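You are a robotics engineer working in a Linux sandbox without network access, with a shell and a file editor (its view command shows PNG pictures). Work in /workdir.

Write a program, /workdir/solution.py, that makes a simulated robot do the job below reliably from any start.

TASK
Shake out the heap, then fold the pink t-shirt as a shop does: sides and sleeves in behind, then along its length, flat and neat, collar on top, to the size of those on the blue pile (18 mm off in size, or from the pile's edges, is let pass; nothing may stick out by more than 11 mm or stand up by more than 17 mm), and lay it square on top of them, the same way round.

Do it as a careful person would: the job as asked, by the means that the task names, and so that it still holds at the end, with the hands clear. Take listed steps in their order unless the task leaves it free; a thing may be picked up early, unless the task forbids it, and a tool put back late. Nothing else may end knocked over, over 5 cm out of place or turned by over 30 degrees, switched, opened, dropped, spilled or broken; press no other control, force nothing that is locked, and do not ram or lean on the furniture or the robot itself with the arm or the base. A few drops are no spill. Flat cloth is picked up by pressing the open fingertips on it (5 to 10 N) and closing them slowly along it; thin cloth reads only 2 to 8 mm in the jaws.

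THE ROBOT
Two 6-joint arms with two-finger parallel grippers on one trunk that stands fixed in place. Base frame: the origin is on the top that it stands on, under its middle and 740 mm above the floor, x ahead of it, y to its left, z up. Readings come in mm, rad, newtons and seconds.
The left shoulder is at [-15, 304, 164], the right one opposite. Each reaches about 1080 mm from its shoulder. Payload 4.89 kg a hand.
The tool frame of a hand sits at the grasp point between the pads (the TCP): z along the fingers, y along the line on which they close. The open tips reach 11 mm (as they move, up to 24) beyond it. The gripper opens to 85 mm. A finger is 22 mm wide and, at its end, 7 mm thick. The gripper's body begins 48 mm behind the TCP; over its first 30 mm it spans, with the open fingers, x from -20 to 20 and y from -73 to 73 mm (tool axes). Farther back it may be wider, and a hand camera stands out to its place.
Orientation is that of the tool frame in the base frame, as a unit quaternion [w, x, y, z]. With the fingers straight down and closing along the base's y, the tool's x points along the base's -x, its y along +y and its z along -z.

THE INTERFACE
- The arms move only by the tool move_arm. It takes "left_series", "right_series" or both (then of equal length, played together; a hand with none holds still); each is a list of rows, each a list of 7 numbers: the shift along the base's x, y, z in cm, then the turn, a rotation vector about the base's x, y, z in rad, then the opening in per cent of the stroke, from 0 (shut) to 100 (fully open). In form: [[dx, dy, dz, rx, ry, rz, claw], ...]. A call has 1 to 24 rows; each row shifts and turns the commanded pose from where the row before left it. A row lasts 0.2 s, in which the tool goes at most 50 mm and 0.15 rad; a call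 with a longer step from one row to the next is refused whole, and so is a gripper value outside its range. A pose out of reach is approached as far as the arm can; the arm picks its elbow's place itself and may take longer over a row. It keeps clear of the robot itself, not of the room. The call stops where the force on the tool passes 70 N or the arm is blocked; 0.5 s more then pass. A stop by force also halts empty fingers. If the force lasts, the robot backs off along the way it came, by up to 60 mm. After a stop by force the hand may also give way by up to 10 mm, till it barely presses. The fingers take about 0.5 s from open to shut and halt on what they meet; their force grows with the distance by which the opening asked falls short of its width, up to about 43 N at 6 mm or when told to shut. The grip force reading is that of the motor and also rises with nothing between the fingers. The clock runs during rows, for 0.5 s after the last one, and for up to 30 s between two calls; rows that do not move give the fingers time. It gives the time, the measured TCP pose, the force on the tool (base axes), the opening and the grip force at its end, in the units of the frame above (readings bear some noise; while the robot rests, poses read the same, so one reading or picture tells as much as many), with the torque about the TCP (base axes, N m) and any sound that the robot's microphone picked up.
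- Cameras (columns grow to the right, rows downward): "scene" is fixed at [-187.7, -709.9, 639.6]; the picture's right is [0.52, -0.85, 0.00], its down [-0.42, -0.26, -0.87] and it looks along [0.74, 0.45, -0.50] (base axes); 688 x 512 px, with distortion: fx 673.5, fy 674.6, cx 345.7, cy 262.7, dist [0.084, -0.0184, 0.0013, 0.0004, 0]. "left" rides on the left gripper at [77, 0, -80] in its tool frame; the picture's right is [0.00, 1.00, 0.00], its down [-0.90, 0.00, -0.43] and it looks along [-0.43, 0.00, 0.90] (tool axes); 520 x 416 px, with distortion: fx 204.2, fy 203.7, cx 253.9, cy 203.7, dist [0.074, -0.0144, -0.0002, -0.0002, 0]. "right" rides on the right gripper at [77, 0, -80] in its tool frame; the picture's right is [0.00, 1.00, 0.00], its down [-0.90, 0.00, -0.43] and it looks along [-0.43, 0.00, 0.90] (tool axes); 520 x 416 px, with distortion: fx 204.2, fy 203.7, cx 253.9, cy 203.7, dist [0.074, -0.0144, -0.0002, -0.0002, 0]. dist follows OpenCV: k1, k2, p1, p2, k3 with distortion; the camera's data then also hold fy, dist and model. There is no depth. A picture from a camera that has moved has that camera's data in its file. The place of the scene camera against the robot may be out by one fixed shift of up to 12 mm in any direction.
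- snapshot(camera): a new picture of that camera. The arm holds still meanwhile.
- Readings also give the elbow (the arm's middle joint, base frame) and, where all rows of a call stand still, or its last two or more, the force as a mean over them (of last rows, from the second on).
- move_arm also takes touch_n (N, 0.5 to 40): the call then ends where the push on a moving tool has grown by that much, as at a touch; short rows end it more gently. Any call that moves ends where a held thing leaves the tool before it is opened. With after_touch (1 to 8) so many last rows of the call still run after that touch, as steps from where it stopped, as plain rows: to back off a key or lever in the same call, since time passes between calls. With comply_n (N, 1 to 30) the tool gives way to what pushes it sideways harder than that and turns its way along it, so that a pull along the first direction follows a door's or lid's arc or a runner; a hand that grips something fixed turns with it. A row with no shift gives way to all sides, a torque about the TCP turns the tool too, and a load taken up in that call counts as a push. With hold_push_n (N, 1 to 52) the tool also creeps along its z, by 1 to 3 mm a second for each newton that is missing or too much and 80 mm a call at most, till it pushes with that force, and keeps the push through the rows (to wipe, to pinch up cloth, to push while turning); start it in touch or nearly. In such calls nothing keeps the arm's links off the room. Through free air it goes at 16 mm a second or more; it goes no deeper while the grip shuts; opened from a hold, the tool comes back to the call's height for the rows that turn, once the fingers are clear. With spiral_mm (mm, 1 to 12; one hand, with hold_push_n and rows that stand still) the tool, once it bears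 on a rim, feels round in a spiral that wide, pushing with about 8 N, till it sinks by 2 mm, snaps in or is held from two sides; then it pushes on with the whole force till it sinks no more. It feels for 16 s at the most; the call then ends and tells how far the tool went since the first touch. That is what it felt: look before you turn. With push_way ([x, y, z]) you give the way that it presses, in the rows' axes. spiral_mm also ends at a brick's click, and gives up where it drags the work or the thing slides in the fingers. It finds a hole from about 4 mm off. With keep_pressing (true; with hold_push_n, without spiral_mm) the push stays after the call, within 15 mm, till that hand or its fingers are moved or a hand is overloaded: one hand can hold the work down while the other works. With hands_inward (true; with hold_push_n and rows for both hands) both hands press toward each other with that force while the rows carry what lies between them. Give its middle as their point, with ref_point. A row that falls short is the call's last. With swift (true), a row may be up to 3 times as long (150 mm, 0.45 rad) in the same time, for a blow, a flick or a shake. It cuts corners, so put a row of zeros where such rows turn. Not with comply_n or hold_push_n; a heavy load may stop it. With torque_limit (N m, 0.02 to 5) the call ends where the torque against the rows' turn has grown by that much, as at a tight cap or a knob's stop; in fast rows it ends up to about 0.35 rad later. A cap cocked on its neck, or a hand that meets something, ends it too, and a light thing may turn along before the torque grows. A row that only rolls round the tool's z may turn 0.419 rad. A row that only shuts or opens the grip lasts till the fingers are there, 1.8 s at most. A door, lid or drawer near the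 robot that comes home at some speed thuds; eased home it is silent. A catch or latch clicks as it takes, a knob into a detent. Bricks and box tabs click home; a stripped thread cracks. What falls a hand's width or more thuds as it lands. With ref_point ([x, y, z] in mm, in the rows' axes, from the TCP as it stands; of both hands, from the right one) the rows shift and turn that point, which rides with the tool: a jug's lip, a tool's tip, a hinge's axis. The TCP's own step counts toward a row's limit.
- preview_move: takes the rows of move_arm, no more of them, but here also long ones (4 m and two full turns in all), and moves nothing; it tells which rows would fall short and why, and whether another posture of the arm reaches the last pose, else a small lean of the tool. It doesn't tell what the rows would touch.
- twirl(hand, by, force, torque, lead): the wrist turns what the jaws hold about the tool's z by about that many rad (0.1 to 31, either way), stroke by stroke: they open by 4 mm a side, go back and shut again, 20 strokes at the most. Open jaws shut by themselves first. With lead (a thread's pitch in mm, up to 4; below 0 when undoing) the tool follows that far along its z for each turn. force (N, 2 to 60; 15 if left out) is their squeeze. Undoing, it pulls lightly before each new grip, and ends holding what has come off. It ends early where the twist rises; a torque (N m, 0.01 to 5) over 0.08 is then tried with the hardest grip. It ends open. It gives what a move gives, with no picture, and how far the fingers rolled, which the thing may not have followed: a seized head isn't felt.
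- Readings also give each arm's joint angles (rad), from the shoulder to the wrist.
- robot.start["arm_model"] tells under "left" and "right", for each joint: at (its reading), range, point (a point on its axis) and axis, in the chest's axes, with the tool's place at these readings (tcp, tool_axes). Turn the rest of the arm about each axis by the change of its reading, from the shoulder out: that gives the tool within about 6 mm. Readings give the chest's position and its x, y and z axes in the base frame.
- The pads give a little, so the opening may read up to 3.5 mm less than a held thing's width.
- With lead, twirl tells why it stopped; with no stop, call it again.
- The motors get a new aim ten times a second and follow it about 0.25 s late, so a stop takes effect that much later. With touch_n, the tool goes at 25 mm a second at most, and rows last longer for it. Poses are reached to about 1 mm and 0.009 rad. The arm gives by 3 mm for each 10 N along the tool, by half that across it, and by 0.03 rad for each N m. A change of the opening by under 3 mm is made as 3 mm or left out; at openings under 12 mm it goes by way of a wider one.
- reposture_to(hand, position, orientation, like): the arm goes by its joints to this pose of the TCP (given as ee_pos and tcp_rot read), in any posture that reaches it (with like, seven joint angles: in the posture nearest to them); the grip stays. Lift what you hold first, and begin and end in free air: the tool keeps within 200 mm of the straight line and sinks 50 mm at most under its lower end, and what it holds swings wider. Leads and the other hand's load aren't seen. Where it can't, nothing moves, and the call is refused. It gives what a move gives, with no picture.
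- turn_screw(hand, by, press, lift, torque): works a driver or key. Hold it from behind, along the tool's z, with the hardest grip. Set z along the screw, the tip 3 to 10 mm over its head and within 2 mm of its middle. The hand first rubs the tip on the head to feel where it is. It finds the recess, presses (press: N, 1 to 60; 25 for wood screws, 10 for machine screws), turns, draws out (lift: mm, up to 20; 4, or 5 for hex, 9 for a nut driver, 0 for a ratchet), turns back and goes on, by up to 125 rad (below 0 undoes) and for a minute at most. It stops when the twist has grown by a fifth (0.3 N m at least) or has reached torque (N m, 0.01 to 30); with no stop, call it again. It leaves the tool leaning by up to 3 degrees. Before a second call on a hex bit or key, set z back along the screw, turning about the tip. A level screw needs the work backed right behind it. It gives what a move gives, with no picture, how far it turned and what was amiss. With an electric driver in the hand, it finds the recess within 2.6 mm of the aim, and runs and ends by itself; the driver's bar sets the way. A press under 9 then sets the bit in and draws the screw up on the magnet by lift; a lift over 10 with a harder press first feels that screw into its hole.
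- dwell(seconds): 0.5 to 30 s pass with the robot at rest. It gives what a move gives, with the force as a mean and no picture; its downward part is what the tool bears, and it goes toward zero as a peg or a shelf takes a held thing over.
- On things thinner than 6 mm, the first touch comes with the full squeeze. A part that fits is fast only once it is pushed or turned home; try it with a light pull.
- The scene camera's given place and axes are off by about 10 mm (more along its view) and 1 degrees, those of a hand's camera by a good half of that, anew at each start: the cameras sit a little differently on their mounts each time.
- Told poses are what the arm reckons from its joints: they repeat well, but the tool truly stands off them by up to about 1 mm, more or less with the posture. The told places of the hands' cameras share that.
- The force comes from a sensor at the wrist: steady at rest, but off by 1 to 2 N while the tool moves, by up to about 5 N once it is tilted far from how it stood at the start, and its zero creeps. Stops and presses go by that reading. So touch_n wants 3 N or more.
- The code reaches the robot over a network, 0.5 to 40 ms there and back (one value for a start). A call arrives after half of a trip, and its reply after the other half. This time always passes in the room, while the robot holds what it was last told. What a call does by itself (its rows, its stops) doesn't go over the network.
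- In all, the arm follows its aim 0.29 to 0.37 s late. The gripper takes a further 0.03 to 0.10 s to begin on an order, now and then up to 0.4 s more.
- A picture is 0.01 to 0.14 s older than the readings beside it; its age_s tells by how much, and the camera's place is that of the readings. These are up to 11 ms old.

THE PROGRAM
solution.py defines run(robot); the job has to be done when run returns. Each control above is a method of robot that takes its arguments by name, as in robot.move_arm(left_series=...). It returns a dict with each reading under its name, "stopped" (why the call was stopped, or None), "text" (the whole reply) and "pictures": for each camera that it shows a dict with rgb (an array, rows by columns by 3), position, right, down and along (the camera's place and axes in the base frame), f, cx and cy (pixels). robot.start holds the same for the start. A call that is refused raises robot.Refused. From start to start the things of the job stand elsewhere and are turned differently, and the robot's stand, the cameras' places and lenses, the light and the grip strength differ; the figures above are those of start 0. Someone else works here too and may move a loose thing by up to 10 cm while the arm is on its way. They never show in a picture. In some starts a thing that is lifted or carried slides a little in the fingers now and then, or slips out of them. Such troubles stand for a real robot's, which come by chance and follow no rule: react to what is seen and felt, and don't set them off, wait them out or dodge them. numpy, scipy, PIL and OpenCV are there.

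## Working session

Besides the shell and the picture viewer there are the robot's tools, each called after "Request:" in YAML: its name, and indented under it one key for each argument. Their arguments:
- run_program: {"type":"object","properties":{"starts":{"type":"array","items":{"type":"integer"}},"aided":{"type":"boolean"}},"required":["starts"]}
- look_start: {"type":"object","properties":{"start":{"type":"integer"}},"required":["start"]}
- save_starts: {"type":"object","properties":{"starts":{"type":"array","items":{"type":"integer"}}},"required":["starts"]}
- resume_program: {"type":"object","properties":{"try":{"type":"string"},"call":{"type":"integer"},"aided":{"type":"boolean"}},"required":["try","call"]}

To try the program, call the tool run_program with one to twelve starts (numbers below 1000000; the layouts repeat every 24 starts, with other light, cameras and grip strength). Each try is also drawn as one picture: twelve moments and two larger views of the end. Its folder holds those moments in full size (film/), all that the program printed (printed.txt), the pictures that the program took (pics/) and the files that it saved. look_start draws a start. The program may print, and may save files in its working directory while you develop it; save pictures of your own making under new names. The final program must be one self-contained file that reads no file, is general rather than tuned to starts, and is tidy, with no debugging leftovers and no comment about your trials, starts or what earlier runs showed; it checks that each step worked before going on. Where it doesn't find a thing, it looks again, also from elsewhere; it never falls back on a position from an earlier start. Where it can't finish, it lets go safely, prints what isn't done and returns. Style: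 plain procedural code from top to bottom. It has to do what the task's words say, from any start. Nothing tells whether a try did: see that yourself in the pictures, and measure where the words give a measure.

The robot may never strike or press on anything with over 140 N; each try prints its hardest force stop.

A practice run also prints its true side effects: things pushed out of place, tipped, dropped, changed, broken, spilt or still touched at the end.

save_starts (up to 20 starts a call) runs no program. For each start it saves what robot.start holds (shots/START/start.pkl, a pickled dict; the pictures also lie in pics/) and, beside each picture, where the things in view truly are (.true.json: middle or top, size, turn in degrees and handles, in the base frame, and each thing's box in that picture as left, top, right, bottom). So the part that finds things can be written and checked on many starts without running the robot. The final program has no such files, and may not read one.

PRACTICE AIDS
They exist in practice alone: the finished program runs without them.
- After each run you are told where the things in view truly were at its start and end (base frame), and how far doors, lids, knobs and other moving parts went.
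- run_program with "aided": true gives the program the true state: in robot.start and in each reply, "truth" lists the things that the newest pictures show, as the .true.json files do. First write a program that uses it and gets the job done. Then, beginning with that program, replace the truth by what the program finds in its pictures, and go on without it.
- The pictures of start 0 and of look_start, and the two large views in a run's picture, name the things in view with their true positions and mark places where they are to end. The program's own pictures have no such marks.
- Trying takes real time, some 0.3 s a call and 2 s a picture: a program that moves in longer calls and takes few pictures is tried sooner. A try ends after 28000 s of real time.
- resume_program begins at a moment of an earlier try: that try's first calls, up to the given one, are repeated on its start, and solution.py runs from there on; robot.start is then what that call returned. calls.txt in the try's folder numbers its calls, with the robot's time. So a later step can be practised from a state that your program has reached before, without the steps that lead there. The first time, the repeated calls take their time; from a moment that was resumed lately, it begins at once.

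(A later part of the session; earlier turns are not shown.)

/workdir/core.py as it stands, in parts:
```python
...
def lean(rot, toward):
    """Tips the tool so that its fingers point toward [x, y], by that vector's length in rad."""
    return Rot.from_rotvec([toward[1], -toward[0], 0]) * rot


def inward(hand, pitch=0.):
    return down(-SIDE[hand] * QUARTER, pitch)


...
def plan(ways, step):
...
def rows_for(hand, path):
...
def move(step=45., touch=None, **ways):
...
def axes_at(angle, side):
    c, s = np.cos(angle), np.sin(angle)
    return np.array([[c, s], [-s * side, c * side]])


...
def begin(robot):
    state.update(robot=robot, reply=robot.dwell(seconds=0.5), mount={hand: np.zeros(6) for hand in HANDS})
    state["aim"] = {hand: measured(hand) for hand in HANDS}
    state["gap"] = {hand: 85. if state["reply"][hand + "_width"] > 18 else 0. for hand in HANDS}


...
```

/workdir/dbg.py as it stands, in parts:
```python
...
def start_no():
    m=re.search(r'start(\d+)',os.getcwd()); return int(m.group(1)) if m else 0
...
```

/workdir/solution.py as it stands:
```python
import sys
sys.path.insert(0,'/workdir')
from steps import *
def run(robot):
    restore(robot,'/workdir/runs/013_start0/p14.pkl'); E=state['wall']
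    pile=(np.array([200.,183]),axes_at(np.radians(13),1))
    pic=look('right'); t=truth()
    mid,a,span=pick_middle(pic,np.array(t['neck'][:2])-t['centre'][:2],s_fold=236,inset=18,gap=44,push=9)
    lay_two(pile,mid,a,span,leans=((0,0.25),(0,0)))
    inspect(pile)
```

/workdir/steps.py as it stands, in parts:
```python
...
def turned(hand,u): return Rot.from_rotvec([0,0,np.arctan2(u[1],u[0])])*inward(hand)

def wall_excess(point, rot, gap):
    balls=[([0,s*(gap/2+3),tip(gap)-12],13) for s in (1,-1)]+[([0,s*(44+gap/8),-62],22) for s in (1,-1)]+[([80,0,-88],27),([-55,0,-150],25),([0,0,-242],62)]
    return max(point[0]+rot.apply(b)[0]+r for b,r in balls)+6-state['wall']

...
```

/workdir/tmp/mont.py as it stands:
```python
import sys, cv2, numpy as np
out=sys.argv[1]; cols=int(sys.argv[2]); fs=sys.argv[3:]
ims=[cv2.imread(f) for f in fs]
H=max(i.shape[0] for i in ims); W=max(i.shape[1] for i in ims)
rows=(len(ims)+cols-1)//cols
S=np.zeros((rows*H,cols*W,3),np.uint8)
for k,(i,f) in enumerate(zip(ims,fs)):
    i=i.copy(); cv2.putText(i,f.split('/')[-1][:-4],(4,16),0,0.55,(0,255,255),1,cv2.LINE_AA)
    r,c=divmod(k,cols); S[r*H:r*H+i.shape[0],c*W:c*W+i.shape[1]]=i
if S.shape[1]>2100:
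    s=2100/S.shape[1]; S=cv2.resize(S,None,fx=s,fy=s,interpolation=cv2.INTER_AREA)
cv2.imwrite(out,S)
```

View /workdir/tmp/m.png

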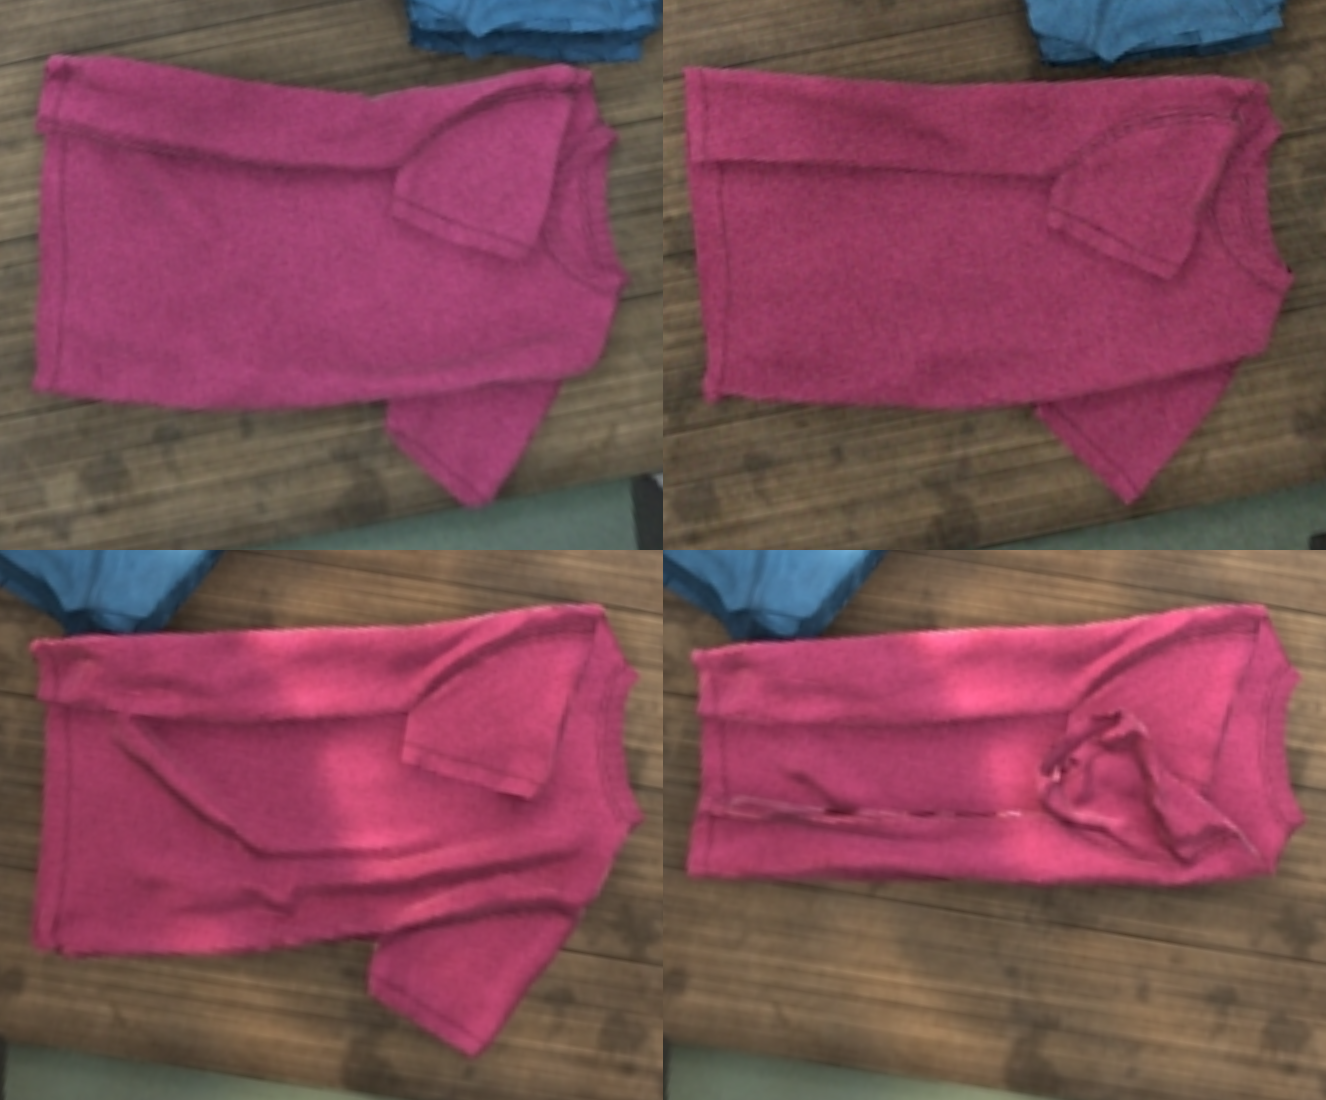

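```bash
cd /workdir; cat runs/019_start0/solution.py; head -c 1500 runs/019_start0/printed.txt; cat runs/017_start0/solution.py | head -40;  head -c 1500 runs/016_start0/printed.txt
```

```text
import sys
sys.path.insert(0,'/workdir')
from steps import *
def run(robot):
    begin(robot); n=start_no(); k=[0,1,2,4,6,7,8,10,11,12,13,14].index(n)
    core.note=lambda o:None
    cases=[(a,c,l) for a,c in ((0,(380,100)),(1.57,(420,0)),(-1.57,(420,0)),(1.2,(420,0)),(-1.2,(420,0)),(0.8,(420,0)),(-0.8,(420,0)),(1.57,(420,-150))) for l in (0,0.15,0.3)]
    for a,c,l in cases[k::12]:
        u,v=axes_at(a,1)
        move(110,left=to([400,300,330],inward('left'),0),right=to([400,-300,330],inward('right'),0))
        near='left' if a>0 else 'right'
        rots=[lean(turned(h,u),-SIDE[h]*v*l*(0.5 if a==0 else h==near)) for h in HANDS]
        P=lambda span,dy=0: {h:to([*(c+SIDE[h]*span/2*v+[0,SIDE[h]*dy]),220],r) for h,r in zip(HANDS,rots)}
        ok=move(60,**P(140,200)); last=None; pv=''
        for dy in (160,130,110,90,70,50,30,15,0):
            pv+='y' if in_reach(**P(140,dy)) else 'n'
            if not move(20,**P(140,dy)): break
            last=dy
        sp=140
        if last==0:
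            for sp in (130,120,110,100):
                pv+='y' if in_reach(**P(sp)) else 'n'
                if not move(10,**P(sp)): break
        print('CASE',a,c,l,'last dy',last,'span',sp,pv,np.round(place('left')-place('right')),state['reply']['stopped'])
        move(60,**P(140,200))
CASE 0 (380, 100) 0 last dy 0 span 100 yyyyyyyyyyyyy [  0. 100.   0.] None
CASE -1.2 (420, 0) 0 last dy 0 span 100 yyyyyyyyyyyyn [98. 38. -0.] None
import sys
sys.path.insert(0,'/workdir')
from steps import *
def preview(paths):
    series={h+'_series':rows_for(h,p)[0] for h,p in paths.items()}
    return state['robot'].preview_move(**series)['text']
def run(robot):
    begin(robot); n=start_no(); P=pickle.load(open('/workdir/tmp/piles.pkl','rb'))
    move(110,left=to([380,280,300],inward('left'),0),right=to([380,20,300],inward('right'),0))
    s=[0,1,2,3,6,9,11,14,16,21,22,23][n]; c,a=P[s]; u,v=axes_at(a,1); out={}
    for ll in [(x,y) for x in (-0.6,-0.3,0,0.3) for y in (-0.15,0,0.2,0.4,0.6)]:
        for rl in [(x,y) for x in (-0.6,-0.3,0,0.3) for y in (0,0.2,0.4,0.6,0.8)]:
            if rl[1]<ll[1]-0.25: continue
            paths={}
            for h,l in zip(HANDS,(ll,rl)):
                r=lean(Rot.from_rotvec([0,0,a])*inward(h),l[0]*u+l[1]*v)
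                paths[h]=[(np.array([*(c+(-108+d)*u+SIDE[h]*70*v),70+max(0,d-25)]),r,0) for d in np.arange(260,-1,-20)]
            out[ll,rl]=preview(paths)
    pickle.dump((s,out),open('prev.pkl','wb'))
every row is in reach
```

```bash
cd /workdir; cat > solution.py <<'E'
import sys
sys.path.insert(0,'/workdir')
from steps import *
def ok(poses):
    series={}
    for h,(xy,z,r) in poses.items():
        p=np.array([*xy,z])-r.apply([0,0,23])
        path=plan({h:[to(p+[0,SIDE[h]*200,150],r,40),to(p+[0,0,100]),to(p)]},9999)[h]
        series[h+'_series']=rows_for(h,path)[0]
    t=state['robot'].preview_move(**series)['text']
    return 'every row is in reach' in t,t
def run(robot):
    begin(robot); k=[0,1,2,4,6,7,8,10,11,12,13,14].index(start_no()); core.note=lambda o:None
    move(110,left=to([400,200,300],inward('left'),0),right=to([400,-350,300],inward('right'),0))
    cases=[(E,y,yaw) for E in (543,643) for y,yaw in ((-360,0.25),(-420,0.3),(-480,0.35),(-520,0.42),(-300,0.15),(-440,0.45))]
    E,y,yaw=cases[k]; ax=axes_at(QUARTER+yaw,-1); o=np.array([E-(52 if E<600 else 90)-174*np.cos(yaw),y]); state['wall']=E
    print('CASE',E,o,yaw)
    for name,s,z,flip,ls in (('hem',12,0,1,0.1),('hem end',420,25,1,-0.5),('open',436,0,-1,-0.1)):
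        print(name,'near',o+[s,-84]@ax,'far',o+[s,84]@ax)
        for lf in (-0.3,-0.15,0,0.15,0.3):
            line=''
            for ln in (-0.45,-0.3,-0.15,0,0.15,0.3):
                P={'left':(o+[s,84]@ax,z,lean(turned('left',flip*ax[0]),[ls,lf]@ax)),'right':(o+[s,-84]@ax,z,lean(turned('right',-ax[0]),[ls,ln]@ax))}
                g,t=ok(P); line+='y' if g else '.'
                if not g and lf==0 and ln==0: why=t
            xy,z,r=P['left']
            print('  far',lf,line,round(wall_excess(np.array([*xy,z])-r.apply([0,0,23]),r,40)))
        if 'why' in locals(): print('  ',why[:330].replace('\n',' ')); del why
E
```

```text
(no output)
```

Request:
run_program:
  starts: [0,1,2,4,6,7,8,10,11,12,13,14]

```text
start 0: the program ran to its end; ended at 7 s after 92 calls; force stops 0; side effects: none; picture: runs/023_start0/film.png
truly, at the start (base frame, mm): pink t-shirt middle [429.0, -371.0, 35.0], its own corners (two of the hem, then the upper outer ends) [[349.0, -359.0, 2.0], [426.0, -348.0, 1.0], [435.0, -471.0, 1.0], [376.0, -292.0, 3.0]], the middle of its top edge [516.0, -432.0, 2.0], 17% lying open
truly, at the end (base frame, mm): pink t-shirt middle [429.0, -371.0, 35.0], its own corners (two of the hem, then the upper outer ends) [[349.0, -359.0, 2.0], [426.0, -348.0, 1.0], [435.0, -471.0, 1.0], [376.0, -292.0, 3.0]], the middle of its top edge [516.0, -432.0, 2.0], 17% lying open; folded blue t-shirt middle [201.0, 184.0, 31.0], turned -77.0 degrees; folded blue t-shirt middle [211.0, 197.0, 10.0], turned -80.0 degrees
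CASE 543 [ 322.4 -360. ] 0.25
hem near [ 238.1 -369.2] far [ 400.8 -327.6]
  far -0.3 yy.... 8
  far -0.15 yy.... -29
  far 0 ...... -54
  far 0.15 ...... -79
  far 0.3 .y.... -105
   left hand would fall short: row 2 (row 2: the arm would meet the other arm; short by 61.0 mm and 0.0 rad; no clear posture reaches the last pose from here; it does with the tool turned by [-0.262, -0.07, 0.0] rad about the base axes) right hand would fall short: row 2, 3 (row 2: the arm would meet the robot's body; short by 107.
hem end near [137.1  26.2] far [299.9  67.7]
  far -0.3 ..yyyy -133
  far -0.15 ..yyyy -155
  far 0 ..yyyy -179
  far 0.15 y.yyyy -204
  far 0.3 ...... -226
open near [133.2  41.7] far [295.9  83.2]
  far -0.3 .yyyy. -110
  far -0.15 .yyyy. -124
  far 0 ..yyy. -139
  far 0.15 ..yyy. -156
  far 0.3 ....y. -175

start 1: the program ran to its end; ended at 5 s after 92 calls; force stops 0; side effects: none; picture: runs/023_start1/film.png
truly, at the start (base frame, mm): pink t-shirt middle [393.0, -245.0, 35.0], its own corners (two of the hem, then the upper outer ends) [[313.0, -244.0, 2.0], [388.0, -223.0, 1.0], [414.0, -343.0, 1.0], [330.0, -175.0, 3.0]], the middle of its top edge [488.0, -294.0, 2.0], 17% lying open
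truly, at the end (base frame, mm): pink t-shirt middle [393.0, -245.0, 35.0], its own corners (two of the hem, then the upper outer ends) [[313.0, -244.0, 2.0], [388.0, -223.0, 1.0], [414.0, -343.0, 1.0], [330.0, -175.0, 3.0]], the middle of its top edge [488.0, -294.0, 2.0], 17% lying open; folded blue t-shirt middle [205.0, 218.0, 31.0], turned -105.0 degrees; folded blue t-shirt middle [215.0, 218.0, 10.0], turned -108.0 degrees
CASE 543 [ 324.8 -420. ] 0.3
hem near [ 241.  -433.4] far [ 401.5 -383.7]
  far -0.3 ...... 9
  far -0.15 ...... -28
  far 0 ...... -53
  far 0.15 ...... -78
  far 0.3 ...... -104
   left hand would fall short: row 2 (row 2: the arm would meet the other arm; short by 74.0 mm and 0.0 rad; no clear posture reaches the last pose from here; it does with the tool turned by [-0.122, -0.227, -0.017] rad about the base axes) right hand would fall short: row 2, 3 (row 2: the arm would meet the other arm; short by 83.
hem end near [120.4 -43.6] far [280.9   6.1]
  far -0.3 .yy... -157
  far -0.15 .yy... -179
  far 0 .yy... -203
  far 0.15 ..y... -228
  far 0.3 y..... -244
   right hand would fall short: row 3 (row 3: the arm would meet the robot's body; short by 20.0 mm and 0.0 rad; no clear posture reaches the last pose from here; it does with the tool turned by [-0.227, 0.105, -0.087] rad about the base axes)
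open near [115.7 -28.3] far [276.2  21.4]
  far -0.3 yyyyyy -132
  far -0.15 .yyyyy -146
  far 0 ..yyyy -161
  far 0.15 ..yyyy -178
  far 0.3 ...yyy -196

start 2: the program ran to its end; ended at 6 s after 92 calls; force stops 0; side effects: none; picture: runs/023_start2/film.png
truly, at the start (base frame, mm): pink t-shirt middle [400.0, -235.0, 35.0], its own corners (two of the hem, then the upper outer ends) [[319.0, -240.0, 2.0], [392.0, -213.0, 1.0], [428.0, -331.0, 1.0], [331.0, -170.0, 3.0]], the middle of its top edge [498.0, -275.0, 2.0], 17% lying open; folded blue t-shirt middle [196.0, 188.0, 31.0], turned -110.0 degrees; folded blue t-shirt middle [206.0, 190.0, 10.0], turned -112.0 degrees
truly, at the end (base frame, mm): pink t-shirt middle [400.0, -235.0, 35.0], its own corners (two of the hem, then the upper outer ends) [[319.0, -240.0, 2.0], [392.0, -213.0, 1.0], [428.0, -331.0, 1.0], [331.0, -170.0, 3.0]], the middle of its top edge [498.0, -275.0, 2.0], 17% lying open; folded blue t-shirt middle [196.0, 188.0, 31.0], turned -110.0 degrees; folded blue t-shirt middle [206.0, 190.0, 10.0], turned -112.0 degrees
CASE 543 [ 327.5 -480. ] 0.35
hem near [ 244.5 -497.5] far [ 402.3 -439.9]
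  far -0.3 ...... 10
  far -0.15 ...... -26
  far 0 ...... -52
  far 0.15 ...... -77
  far 0.3 ...... -102
   left hand would fall short: row 2, 3 (row 2: joint 3 at its end (1 is at the shoulder); short by 62.0 mm and 0.0 rad; no clear posture reaches the last pose from here) right hand would fall short: row 3 (row 3: the arm would meet the robot's body; short by 27.0 mm and 0.0 rad; no clear posture reaches the last pose from here; it
hem end near [ 104.6 -114.3] far [262.4 -56.7]
  far -0.3 yyyyy. -181
  far -0.15 yyyyy. -203
  far 0 .yyyy. -226
  far 0.15 ..yyy. -251
  far 0.3 ...yy. -262
open near [ 99.1 -99.2] far [257.  -41.6]
  far -0.3 ...... -154
  far -0.15 ...... -167
  far 0 ...... -182
  far 0.15 ...... -198
  far 0.3 ...... -216
   right hand would fall short: row 1, 2 (row 1: the arm would meet the robot's body; short by 74.0 mm and 0.279 rad; another posture of the arm reaches the last pose)

start 4: the program ran to its end; ended at 7 s after 92 calls; force stops 0; side effects: none; picture: runs/023_start4/film.png
truly, at the start (base frame, mm): pink t-shirt middle [390.0, -349.0, 35.0], its own corners (two of the hem, then the upper outer ends) [[309.0, -352.0, 2.0], [383.0, -327.0, 1.0], [416.0, -445.0, 1.0], [323.0, -282.0, 3.0]], the middle of its top edge [487.0, -392.0, 2.0], 17% lying open; folded blue t-shirt middle [213.0, 202.0, 31.0], turned -77.0 degrees; folded blue t-shirt middle [224.0, 214.0, 10.0], turned -79.0 degrees
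truly, at the end (base frame, mm): pink t-shirt middle [390.0, -349.0, 35.0], its own corners (two of the hem, then the upper outer ends) [[309.0, -352.0, 2.0], [383.0, -327.0, 1.0], [416.0, -445.0, 1.0], [323.0, -282.0, 3.0]], the middle of its top edge [487.0, -392.0, 2.0], 17% lying open; folded blue t-shirt middle [213.0, 202.0, 31.0], turned -77.0 degrees; folded blue t-shirt middle [224.0, 214.0, 10.0], turned -79.0 degrees
CASE 543 [ 332.1 -520. ] 0.42
hem near [ 250.5 -543.3] far [ 403.9 -474.8]
  far -0.3 ...... 11
  far -0.15 ...... -24
  far 0 ...... -51
  far 0.15 ...... -75
  far 0.3 ...... -99
   left hand would fall short: row 2, 3 (row 2: joint 3 at its end (1 is at the shoulder); short by 102.0 mm and 0.0 rad; no clear posture reaches the last pose from here)
hem end near [  84.2 -170.8] far [ 237.6 -102.3]
  far -0.3 ...... -213
  far -0.15 ...... -235
  far 0 ...... -258
  far 0.15 ...... -282
  far 0.3 ...... -286
   right hand would fall short: row 1, 2 (row 1: the arm would meet the robot's body; short by 60.0 mm and 0.227 rad; another posture of the arm reaches the last pose)
open near [  77.6 -156.1] far [231.  -87.6]
  far -0.3 ...... -183
  far -0.15 ...... -196
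  far 0 ...... -210
  far 0.15 ...... -227
  far 0.3 ...... -244
   right hand would fall short: row 1, 2, 3 (row 1: the arm would meet the robot's body; short by 133.0 mm and 0.454 rad; another posture of the arm reaches the last pose)

start 6: the program ran to its end; ended at 6 s after 92 calls; force stops 0; side effects: none; picture: runs/023_start6/film.png
truly, at the start (base frame, mm): pink t-shirt middle [405.0, -296.0, 35.0], its own corners (two of the hem, then the upper outer ends) [[330.0, -324.0, 2.0], [392.0, -277.0, 1.0], [460.0, -380.0, 1.0], [320.0, -254.0, 3.0]], the middle of its top edge [511.0, -307.0, 2.0], 17% lying open
truly, at the end (base frame, mm): pink t-shirt middle [405.0, -296.0, 35.0], its own corners (two of the hem, then the upper outer ends) [[330.0, -324.0, 2.0], [392.0, -277.0, 1.0], [460.0, -380.0, 1.0], [320.0, -254.0, 3.0]], the middle of its top edge [511.0, -307.0, 2.0], 17% lying open; folded blue t-shirt middle [219.0, 204.0, 31.0], turned -61.0 degrees; folded blue t-shirt middle [225.0, 212.0, 10.0], turned -63.0 degrees
CASE 543 [ 319. -300.] 0.15
hem near [ 234.1 -300.7] far [ 400.2 -275.6]
  far -0.3 yy.... 6
  far -0.15 yy.... -30
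  far 0 ...... -55
  far 0.15 ...... -81
  far 0.3 y..... -108
   left hand would fall short: row 2, 3 (row 2: the arm would meet the other arm; short by 8.0 mm and 0.0 rad; no clear posture reaches the last pose from here; it does with the tool turned by [-0.262, -0.035, 0.0] rad about the base axes) right hand would fall short: row 2, 3 (row 2: the arm would meet the robot's body; short by 1
hem end near [173.1 102.7] far [339.2 127.8]
  far -0.3 ..yy.. -80
  far -0.15 ...y.. -107
  far 0 .....y -131
  far 0.15 y..... -156
  far 0.3 y...y. -182
   left hand would fall short: row 2 (row 2: the arm would meet the other arm; short by 11.0 mm and 0.0 rad; another posture of the arm reaches the last pose) right hand would fall short: row 2 (row 2: the arm would meet the other arm; short by 12.0 mm and 0.0 rad; another posture of the arm reaches the last pose)
open near [170.7 118.6] far [336.9 143.7]
  far -0.3 ...... -65
  far -0.15 ...... -80
  far 0 ...... -96
  far 0.15 ...... -113
  far 0.3 ...... -132
   left hand would fall short: row 1, 2 (row 1: joint 6 at its end (1 is at the shoulder); short by 24.0 mm and 0.157 rad; another posture of the arm reaches the last pose)

start 7: the program ran to its end; ended at 4 s after 92 calls; force stops 0; side effects: none; picture: runs/023_start7/film.png
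truly, at the start (base frame, mm): pink t-shirt middle [367.0, -318.0, 35.0], its own corners (two of the hem, then the upper outer ends) [[286.0, -323.0, 2.0], [360.0, -296.0, 1.0], [394.0, -414.0, 1.0], [298.0, -252.0, 3.0]], the middle of its top edge [465.0, -359.0, 2.0], 17% lying open; folded blue t-shirt middle [201.0, 205.0, 31.0], turned -101.0 degrees
truly, at the end (base frame, mm): pink t-shirt middle [367.0, -318.0, 35.0], its own corners (two of the hem, then the upper outer ends) [[286.0, -323.0, 2.0], [360.0, -296.0, 1.0], [394.0, -414.0, 1.0], [298.0, -252.0, 3.0]], the middle of its top edge [465.0, -359.0, 2.0], 17% lying open; folded blue t-shirt middle [201.0, 205.0, 31.0], turned -101.0 degrees; folded blue t-shirt middle [211.0, 201.0, 10.0], turned -104.0 degrees
CASE 543 [ 334.3 -440. ] 0.45
hem near [ 253.5 -465.7] far [ 404.7 -392.7]
  far -0.3 ...... 11
  far -0.15 ...... -23
  far 0 ...... -50
  far 0.15 ...... -74
  far 0.3 ...... -98
   left hand would fall short: row 2 (row 2: joint 3 at its end (1 is at the shoulder); short by 11.0 mm and 0.0 rad; no clear posture reaches the last pose from here; it does with the tool turned by [-0.471, -0.227, 0.0] rad about the base axes) right hand would fall short: row 3 (row 3: the arm would meet the robot's body; short 
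hem end near [ 76.  -98.3] far [227.3 -25.3]
  far -0.3 yyy... -227
  far -0.15 .yy... -248
  far 0 .yy... -271
  far 0.15 ..y... -293
  far 0.3 ...... -296
   right hand would fall short: row 3 (row 3: the arm would meet the robot's body; short by 25.0 mm and 0.0 rad; no clear posture reaches the last pose from here; it does with the tool turned by [-0.105, 0.209, -0.122] rad about the base axes)
open near [ 69.  -83.9] far [220.3 -10.9]
  far -0.3 ...... -196
  far -0.15 ...... -208
  far 0 ...... -222
  far 0.15 ...... -238
  far 0.3 ...... -256
   right hand would fall short: row 1, 2 (row 1: the arm would meet the robot's body; short by 96.0 mm and 0.297 rad; another posture of the arm reaches the last pose)

start 8: the program ran to its end; ended at 4 s after 92 calls; force stops 0; side effects: none; picture: runs/023_start8/film.png
truly, at the start (base frame, mm): pink t-shirt middle [400.0, -286.0, 35.0], its own corners (two of the hem, then the upper outer ends) [[320.0, -298.0, 2.0], [391.0, -265.0, 1.0], [436.0, -380.0, 1.0], [326.0, -227.0, 3.0]], the middle of its top edge [501.0, -319.0, 2.0], 17% lying open; folded blue t-shirt middle [166.0, 174.0, 31.0], turned -90.0 degrees; folded blue t-shirt middle [175.0, 177.0, 10.0], turned -93.0 degrees
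truly, at the end (base frame, mm): pink t-shirt middle [400.0, -286.0, 35.0], its own corners (two of the hem, then the upper outer ends) [[320.0, -298.0, 2.0], [391.0, -265.0, 1.0], [436.0, -380.0, 1.0], [326.0, -227.0, 3.0]], the middle of its top edge [501.0, -319.0, 2.0], 17% lying open; folded blue t-shirt middle [166.0, 174.0, 31.0], turned -90.0 degrees; folded blue t-shirt middle [175.0, 177.0, 10.0], turned -93.0 degrees
CASE 643 [ 384.4 -360. ] 0.25
hem near [ 300.1 -369.2] far [ 462.8 -327.6]
  far -0.3 yyyy.. -30
  far -0.15 .yyy.. -67
  far 0 ..yy.. -92
  far 0.15 ..yy.. -117
  far 0.3 ...y.. -143
hem end near [199.1  26.2] far [361.9  67.7]
  far -0.3 .yyyyy -171
  far -0.15 ..yyyy -193
  far 0 ...yyy -217
  far 0.15 ...yyy -242
  far 0.3 y...yy -264
open near [195.2  41.7] far [357.9  83.2]
  far -0.3 yyyyyy -148
  far -0.15 ..yyyy -162
  far 0 ..yyyy -177
  far 0.15 ..yyyy -194
  far 0.3 ....yy -213

start 10: the program ran to its end; ended at 5 s after 92 calls; force stops 0; side effects: none; picture: runs/023_start10/film.png
truly, at the start (base frame, mm): pink t-shirt middle [402.0, -379.0, 35.0], its own corners (two of the hem, then the upper outer ends) [[322.0, -371.0, 2.0], [399.0, -356.0, 1.0], [414.0, -478.0, 1.0], [345.0, -303.0, 3.0]], the middle of its top edge [492.0, -435.0, 2.0], 17% lying open; folded blue t-shirt middle [167.0, 199.0, 31.0], turned -79.0 degrees
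truly, at the end (base frame, mm): pink t-shirt middle [402.0, -379.0, 35.0], its own corners (two of the hem, then the upper outer ends) [[322.0, -371.0, 2.0], [399.0, -356.0, 1.0], [414.0, -478.0, 1.0], [345.0, -303.0, 3.0]], the middle of its top edge [492.0, -435.0, 2.0], 17% lying open; folded blue t-shirt middle [167.0, 199.0, 31.0], turned -79.0 degrees; folded blue t-shirt middle [178.0, 211.0, 10.0], turned -82.0 degrees
CASE 643 [ 386.8 -420. ] 0.3
hem near [ 303.  -433.4] far [ 463.5 -383.7]
  far -0.3 ...... -29
  far -0.15 ...... -66
  far 0 ...... -91
  far 0.15 ...... -116
  far 0.3 ...... -142
   left hand would fall short: row 2, 3 (row 2: joint 3 at its end (1 is at the shoulder); short by 31.0 mm and 0.0 rad; no clear posture reaches the last pose from here; it does with the tool turned by [-0.506, -0.157, 0.0] rad about the base axes)
hem end near [182.4 -43.6] far [342.9   6.1]
  far -0.3 .yyyyy -195
  far -0.15 .yyyyy -217
  far 0 .yyyyy -241
  far 0.15 ...yyy -266
  far 0.3 y..yyy -282
open near [177.7 -28.3] far [338.2  21.4]
  far -0.3 yyyyyy -170
  far -0.15 .yyyyy -184
  far 0 .yyyyy -199
  far 0.15 ...yyy -216
  far 0.3 ...yyy -234

start 11: the program ran to its end; ended at 5 s after 92 calls; force stops 0; side effects: none; picture: runs/023_start11/film.png
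truly, at the start (base frame, mm): pink t-shirt middle [415.0, -355.0, 35.0], its own corners (two of the hem, then the upper outer ends) [[340.0, -383.0, 2.0], [402.0, -336.0, 1.0], [470.0, -439.0, 1.0], [330.0, -312.0, 3.0]], the middle of its top edge [521.0, -366.0, 2.0], 18% lying open
truly, at the end (base frame, mm): pink t-shirt middle [415.0, -355.0, 35.0], its own corners (two of the hem, then the upper outer ends) [[340.0, -383.0, 2.0], [402.0, -336.0, 1.0], [470.0, -439.0, 1.0], [330.0, -312.0, 3.0]], the middle of its top edge [521.0, -366.0, 2.0], 18% lying open; folded blue t-shirt middle [185.0, 197.0, 31.0], turned -110.0 degrees; folded blue t-shirt middle [195.0, 199.0, 10.0], turned -113.0 degrees
CASE 643 [ 389.5 -480. ] 0.35
hem near [ 306.5 -497.5] far [ 464.3 -439.9]
  far -0.3 ...... -28
  far -0.15 ...... -64
  far 0 ...... -90
  far 0.15 ...... -115
  far 0.3 ...... -140
   left hand would fall short: row 2, 3 (row 2: joint 3 at its end (1 is at the shoulder); short by 94.0 mm and 0.0 rad; no clear posture reaches the last pose from here)
hem end near [ 166.6 -114.3] far [324.4 -56.7]
  far -0.3 yyyyyy -219
  far -0.15 yyyyyy -241
  far 0 ..yyyy -264
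  far 0.15 ..yyyy -289
  far 0.3 ...yyy -300
open near [161.1 -99.2] far [319.  -41.6]
  far -0.3 yyyy.. -192
  far -0.15 yyyy.. -205
  far 0 ..yy.. -220
  far 0.15 ..yy.. -236
  far 0.3 ...y.. -254

start 12: the program ran to its end; ended at 3 s after 92 calls; force stops 0; side effects: none; picture: runs/023_start12/film.png
truly, at the start (base frame, mm): pink t-shirt middle [347.0, -383.0, 35.0], its own corners (two of the hem, then the upper outer ends) [[269.0, -362.0, 2.0], [347.0, -360.0, 1.0], [342.0, -483.0, 1.0], [303.0, -299.0, 3.0]], the middle of its top edge [426.0, -453.0, 2.0], 17% lying open; folded blue t-shirt middle [197.0, 170.0, 31.0], turned -78.0 degrees
truly, at the end (base frame, mm): pink t-shirt middle [347.0, -383.0, 35.0], its own corners (two of the hem, then the upper outer ends) [[269.0, -362.0, 2.0], [347.0, -360.0, 1.0], [342.0, -483.0, 1.0], [303.0, -299.0, 3.0]], the middle of its top edge [426.0, -453.0, 2.0], 17% lying open; folded blue t-shirt middle [197.0, 170.0, 31.0], turned -78.0 degrees; folded blue t-shirt middle [208.0, 183.0, 10.0], turned -81.0 degrees
CASE 643 [ 394.1 -520. ] 0.42
hem near [ 312.5 -543.3] far [ 465.9 -474.8]
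  far -0.3 ...... -27
  far -0.15 ...... -62
  far 0 ...... -89
  far 0.15 ...... -113
  far 0.3 ...... -137
   left hand would fall short: row 2, 3 (row 2: joint 3 at its end (1 is at the shoulder); short by 135.0 mm and 0.0 rad; no clear posture reaches the last pose from here)
hem end near [ 146.2 -170.8] far [ 299.6 -102.3]
  far -0.3 yyyyy. -251
  far -0.15 .yyyy. -273
  far 0 .yyyy. -296
  far 0.15 ..yyy. -320
  far 0.3 ...yy. -324
open near [ 139.6 -156.1] far [293.  -87.6]
  far -0.3 y..... -221
  far -0.15 ...... -234
  far 0 ...... -248
  far 0.15 ...... -265
  far 0.3 ...... -282
   right hand would fall short: row 1, 2 (row 1: the arm would meet the robot's body; short by 73.0 mm and 0.279 rad; another posture of the arm reaches the last pose)

start 13: the program ran to its end; ended at 5 s after 92 calls; force stops 0; side effects: none; picture: runs/023_start13/film.png
truly, at the start (base frame, mm): pink t-shirt middle [349.0, -315.0, 35.0], its own corners (two of the hem, then the upper outer ends) [[278.0, -278.0, 2.0], [355.0, -293.0, 1.0], [323.0, -412.0, 1.0], [325.0, -224.0, 3.0]], the middle of its top edge [411.0, -401.0, 2.0], 17% lying open
truly, at the end (base frame, mm): pink t-shirt middle [349.0, -315.0, 35.0], its own corners (two of the hem, then the upper outer ends) [[278.0, -278.0, 2.0], [355.0, -293.0, 1.0], [323.0, -412.0, 1.0], [325.0, -224.0, 3.0]], the middle of its top edge [411.0, -401.0, 2.0], 17% lying open; folded blue t-shirt middle [178.0, 196.0, 31.0], turned -77.0 degrees; folded blue t-shirt middle [188.0, 209.0, 10.0], turned -79.0 degrees
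CASE 643 [ 381. -300.] 0.15
hem near [ 296.1 -300.7] far [ 462.2 -275.6]
  far -0.3 yyyy.. -32
  far -0.15 yyyy.. -68
  far 0 ..yy.. -93
  far 0.15 ..yy.. -119
  far 0.3 y..y.. -146
hem end near [235.1 102.7] far [401.2 127.8]
  far -0.3 ..yyy. -118
  far -0.15 ...yy. -145
  far 0 ....yy -169
  far 0.15 y...y. -194
  far 0.3 y..... -220
   left hand would fall short: row 2 (row 2: the arm would meet the other arm; short by 24.0 mm and 0.0 rad; another posture of the arm reaches the last pose) right hand would fall short: row 2, 3 (row 2: the arm would meet the other arm; short by 21.0 mm and 0.0 rad; another posture of the arm reaches the last pose)
open near [232.7 118.6] far [398.9 143.7]
  far -0.3 ...... -103
  far -0.15 ...... -118
  far 0 ...... -134
  far 0.15 ...... -151
  far 0.3 ...... -170
   left hand would fall short: row 1, 2 (row 1: joint 6 at its end (1 is at the shoulder); short by 19.0 mm and 0.14 rad; another posture of the arm reaches the last pose) right hand would fall short: row 3 (row 3: the arm would meet the other arm; short by 93.0 mm and 0.0 rad; another posture of the arm reaches the last pose)

start 14: the program ran to its end; ended at 3 s after 92 calls; force stops 0; side effects: none; picture: runs/023_start14/film.png
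truly, at the start (base frame, mm): pink t-shirt middle [416.0, -316.0, 35.0], its own corners (two of the hem, then the upper outer ends) [[335.0, -315.0, 2.0], [410.0, -294.0, 1.0], [436.0, -414.0, 1.0], [352.0, -246.0, 3.0]], the middle of its top edge [510.0, -365.0, 2.0], 17% lying open; folded blue t-shirt middle [212.0, 79.0, 31.0], turned -80.0 degrees; folded blue t-shirt middle [223.0, 92.0, 10.0], turned -82.0 degrees
truly, at the end (base frame, mm): pink t-shirt middle [416.0, -316.0, 35.0], its own corners (two of the hem, then the upper outer ends) [[335.0, -315.0, 2.0], [410.0, -294.0, 1.0], [436.0, -414.0, 1.0], [352.0, -246.0, 3.0]], the middle of its top edge [510.0, -365.0, 2.0], 17% lying open; folded blue t-shirt middle [212.0, 79.0, 31.0], turned -80.0 degrees; folded blue t-shirt middle [223.0, 92.0, 10.0], turned -82.0 degrees
CASE 643 [ 396.3 -440. ] 0.45
hem near [ 315.5 -465.7] far [ 466.7 -392.7]
  far -0.3 ...... -27
  far -0.15 ...... -61
  far 0 ...... -88
  far 0.15 ...... -112
  far 0.3 ...... -136
   left hand would fall short: row 2, 3 (row 2: joint 3 at its end (1 is at the shoulder); short by 43.0 mm and 0.0 rad; no clear posture reaches the last pose from here; it does with the tool turned by [-0.471, -0.227, 0.0] rad about the base axes)
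hem end near [138.  -98.3] far [289.3 -25.3]
  far -0.3 yyyyy. -265
  far -0.15 yyyyy. -286
  far 0 .yyyy. -309
  far 0.15 ..yyy. -331
  far 0.3 ...yy. -334
open near [131.  -83.9] far [282.3 -10.9]
  far -0.3 yyyy.. -234
  far -0.15 yyyy.. -246
  far 0 ..yy.. -260
  far 0.15 ..yy.. -276
  far 0.3 ...y.. -294
```

```bash
cd /workdir; python3 tmp/mont.py tmp/m.png 6 $(for n in 0 3 6 9 14 16 18 22; do ls runs/012_start$n/o*_diag.png runs/012_start$n/o*_side.png; done 2>/dev/null) $(ls runs/013_start*/o*_diag.png | head -8); python3 -c "
import cv2;print(cv2.imread('tmp/m.png').shape)"
```

```text
(921, 2100, 3)
```

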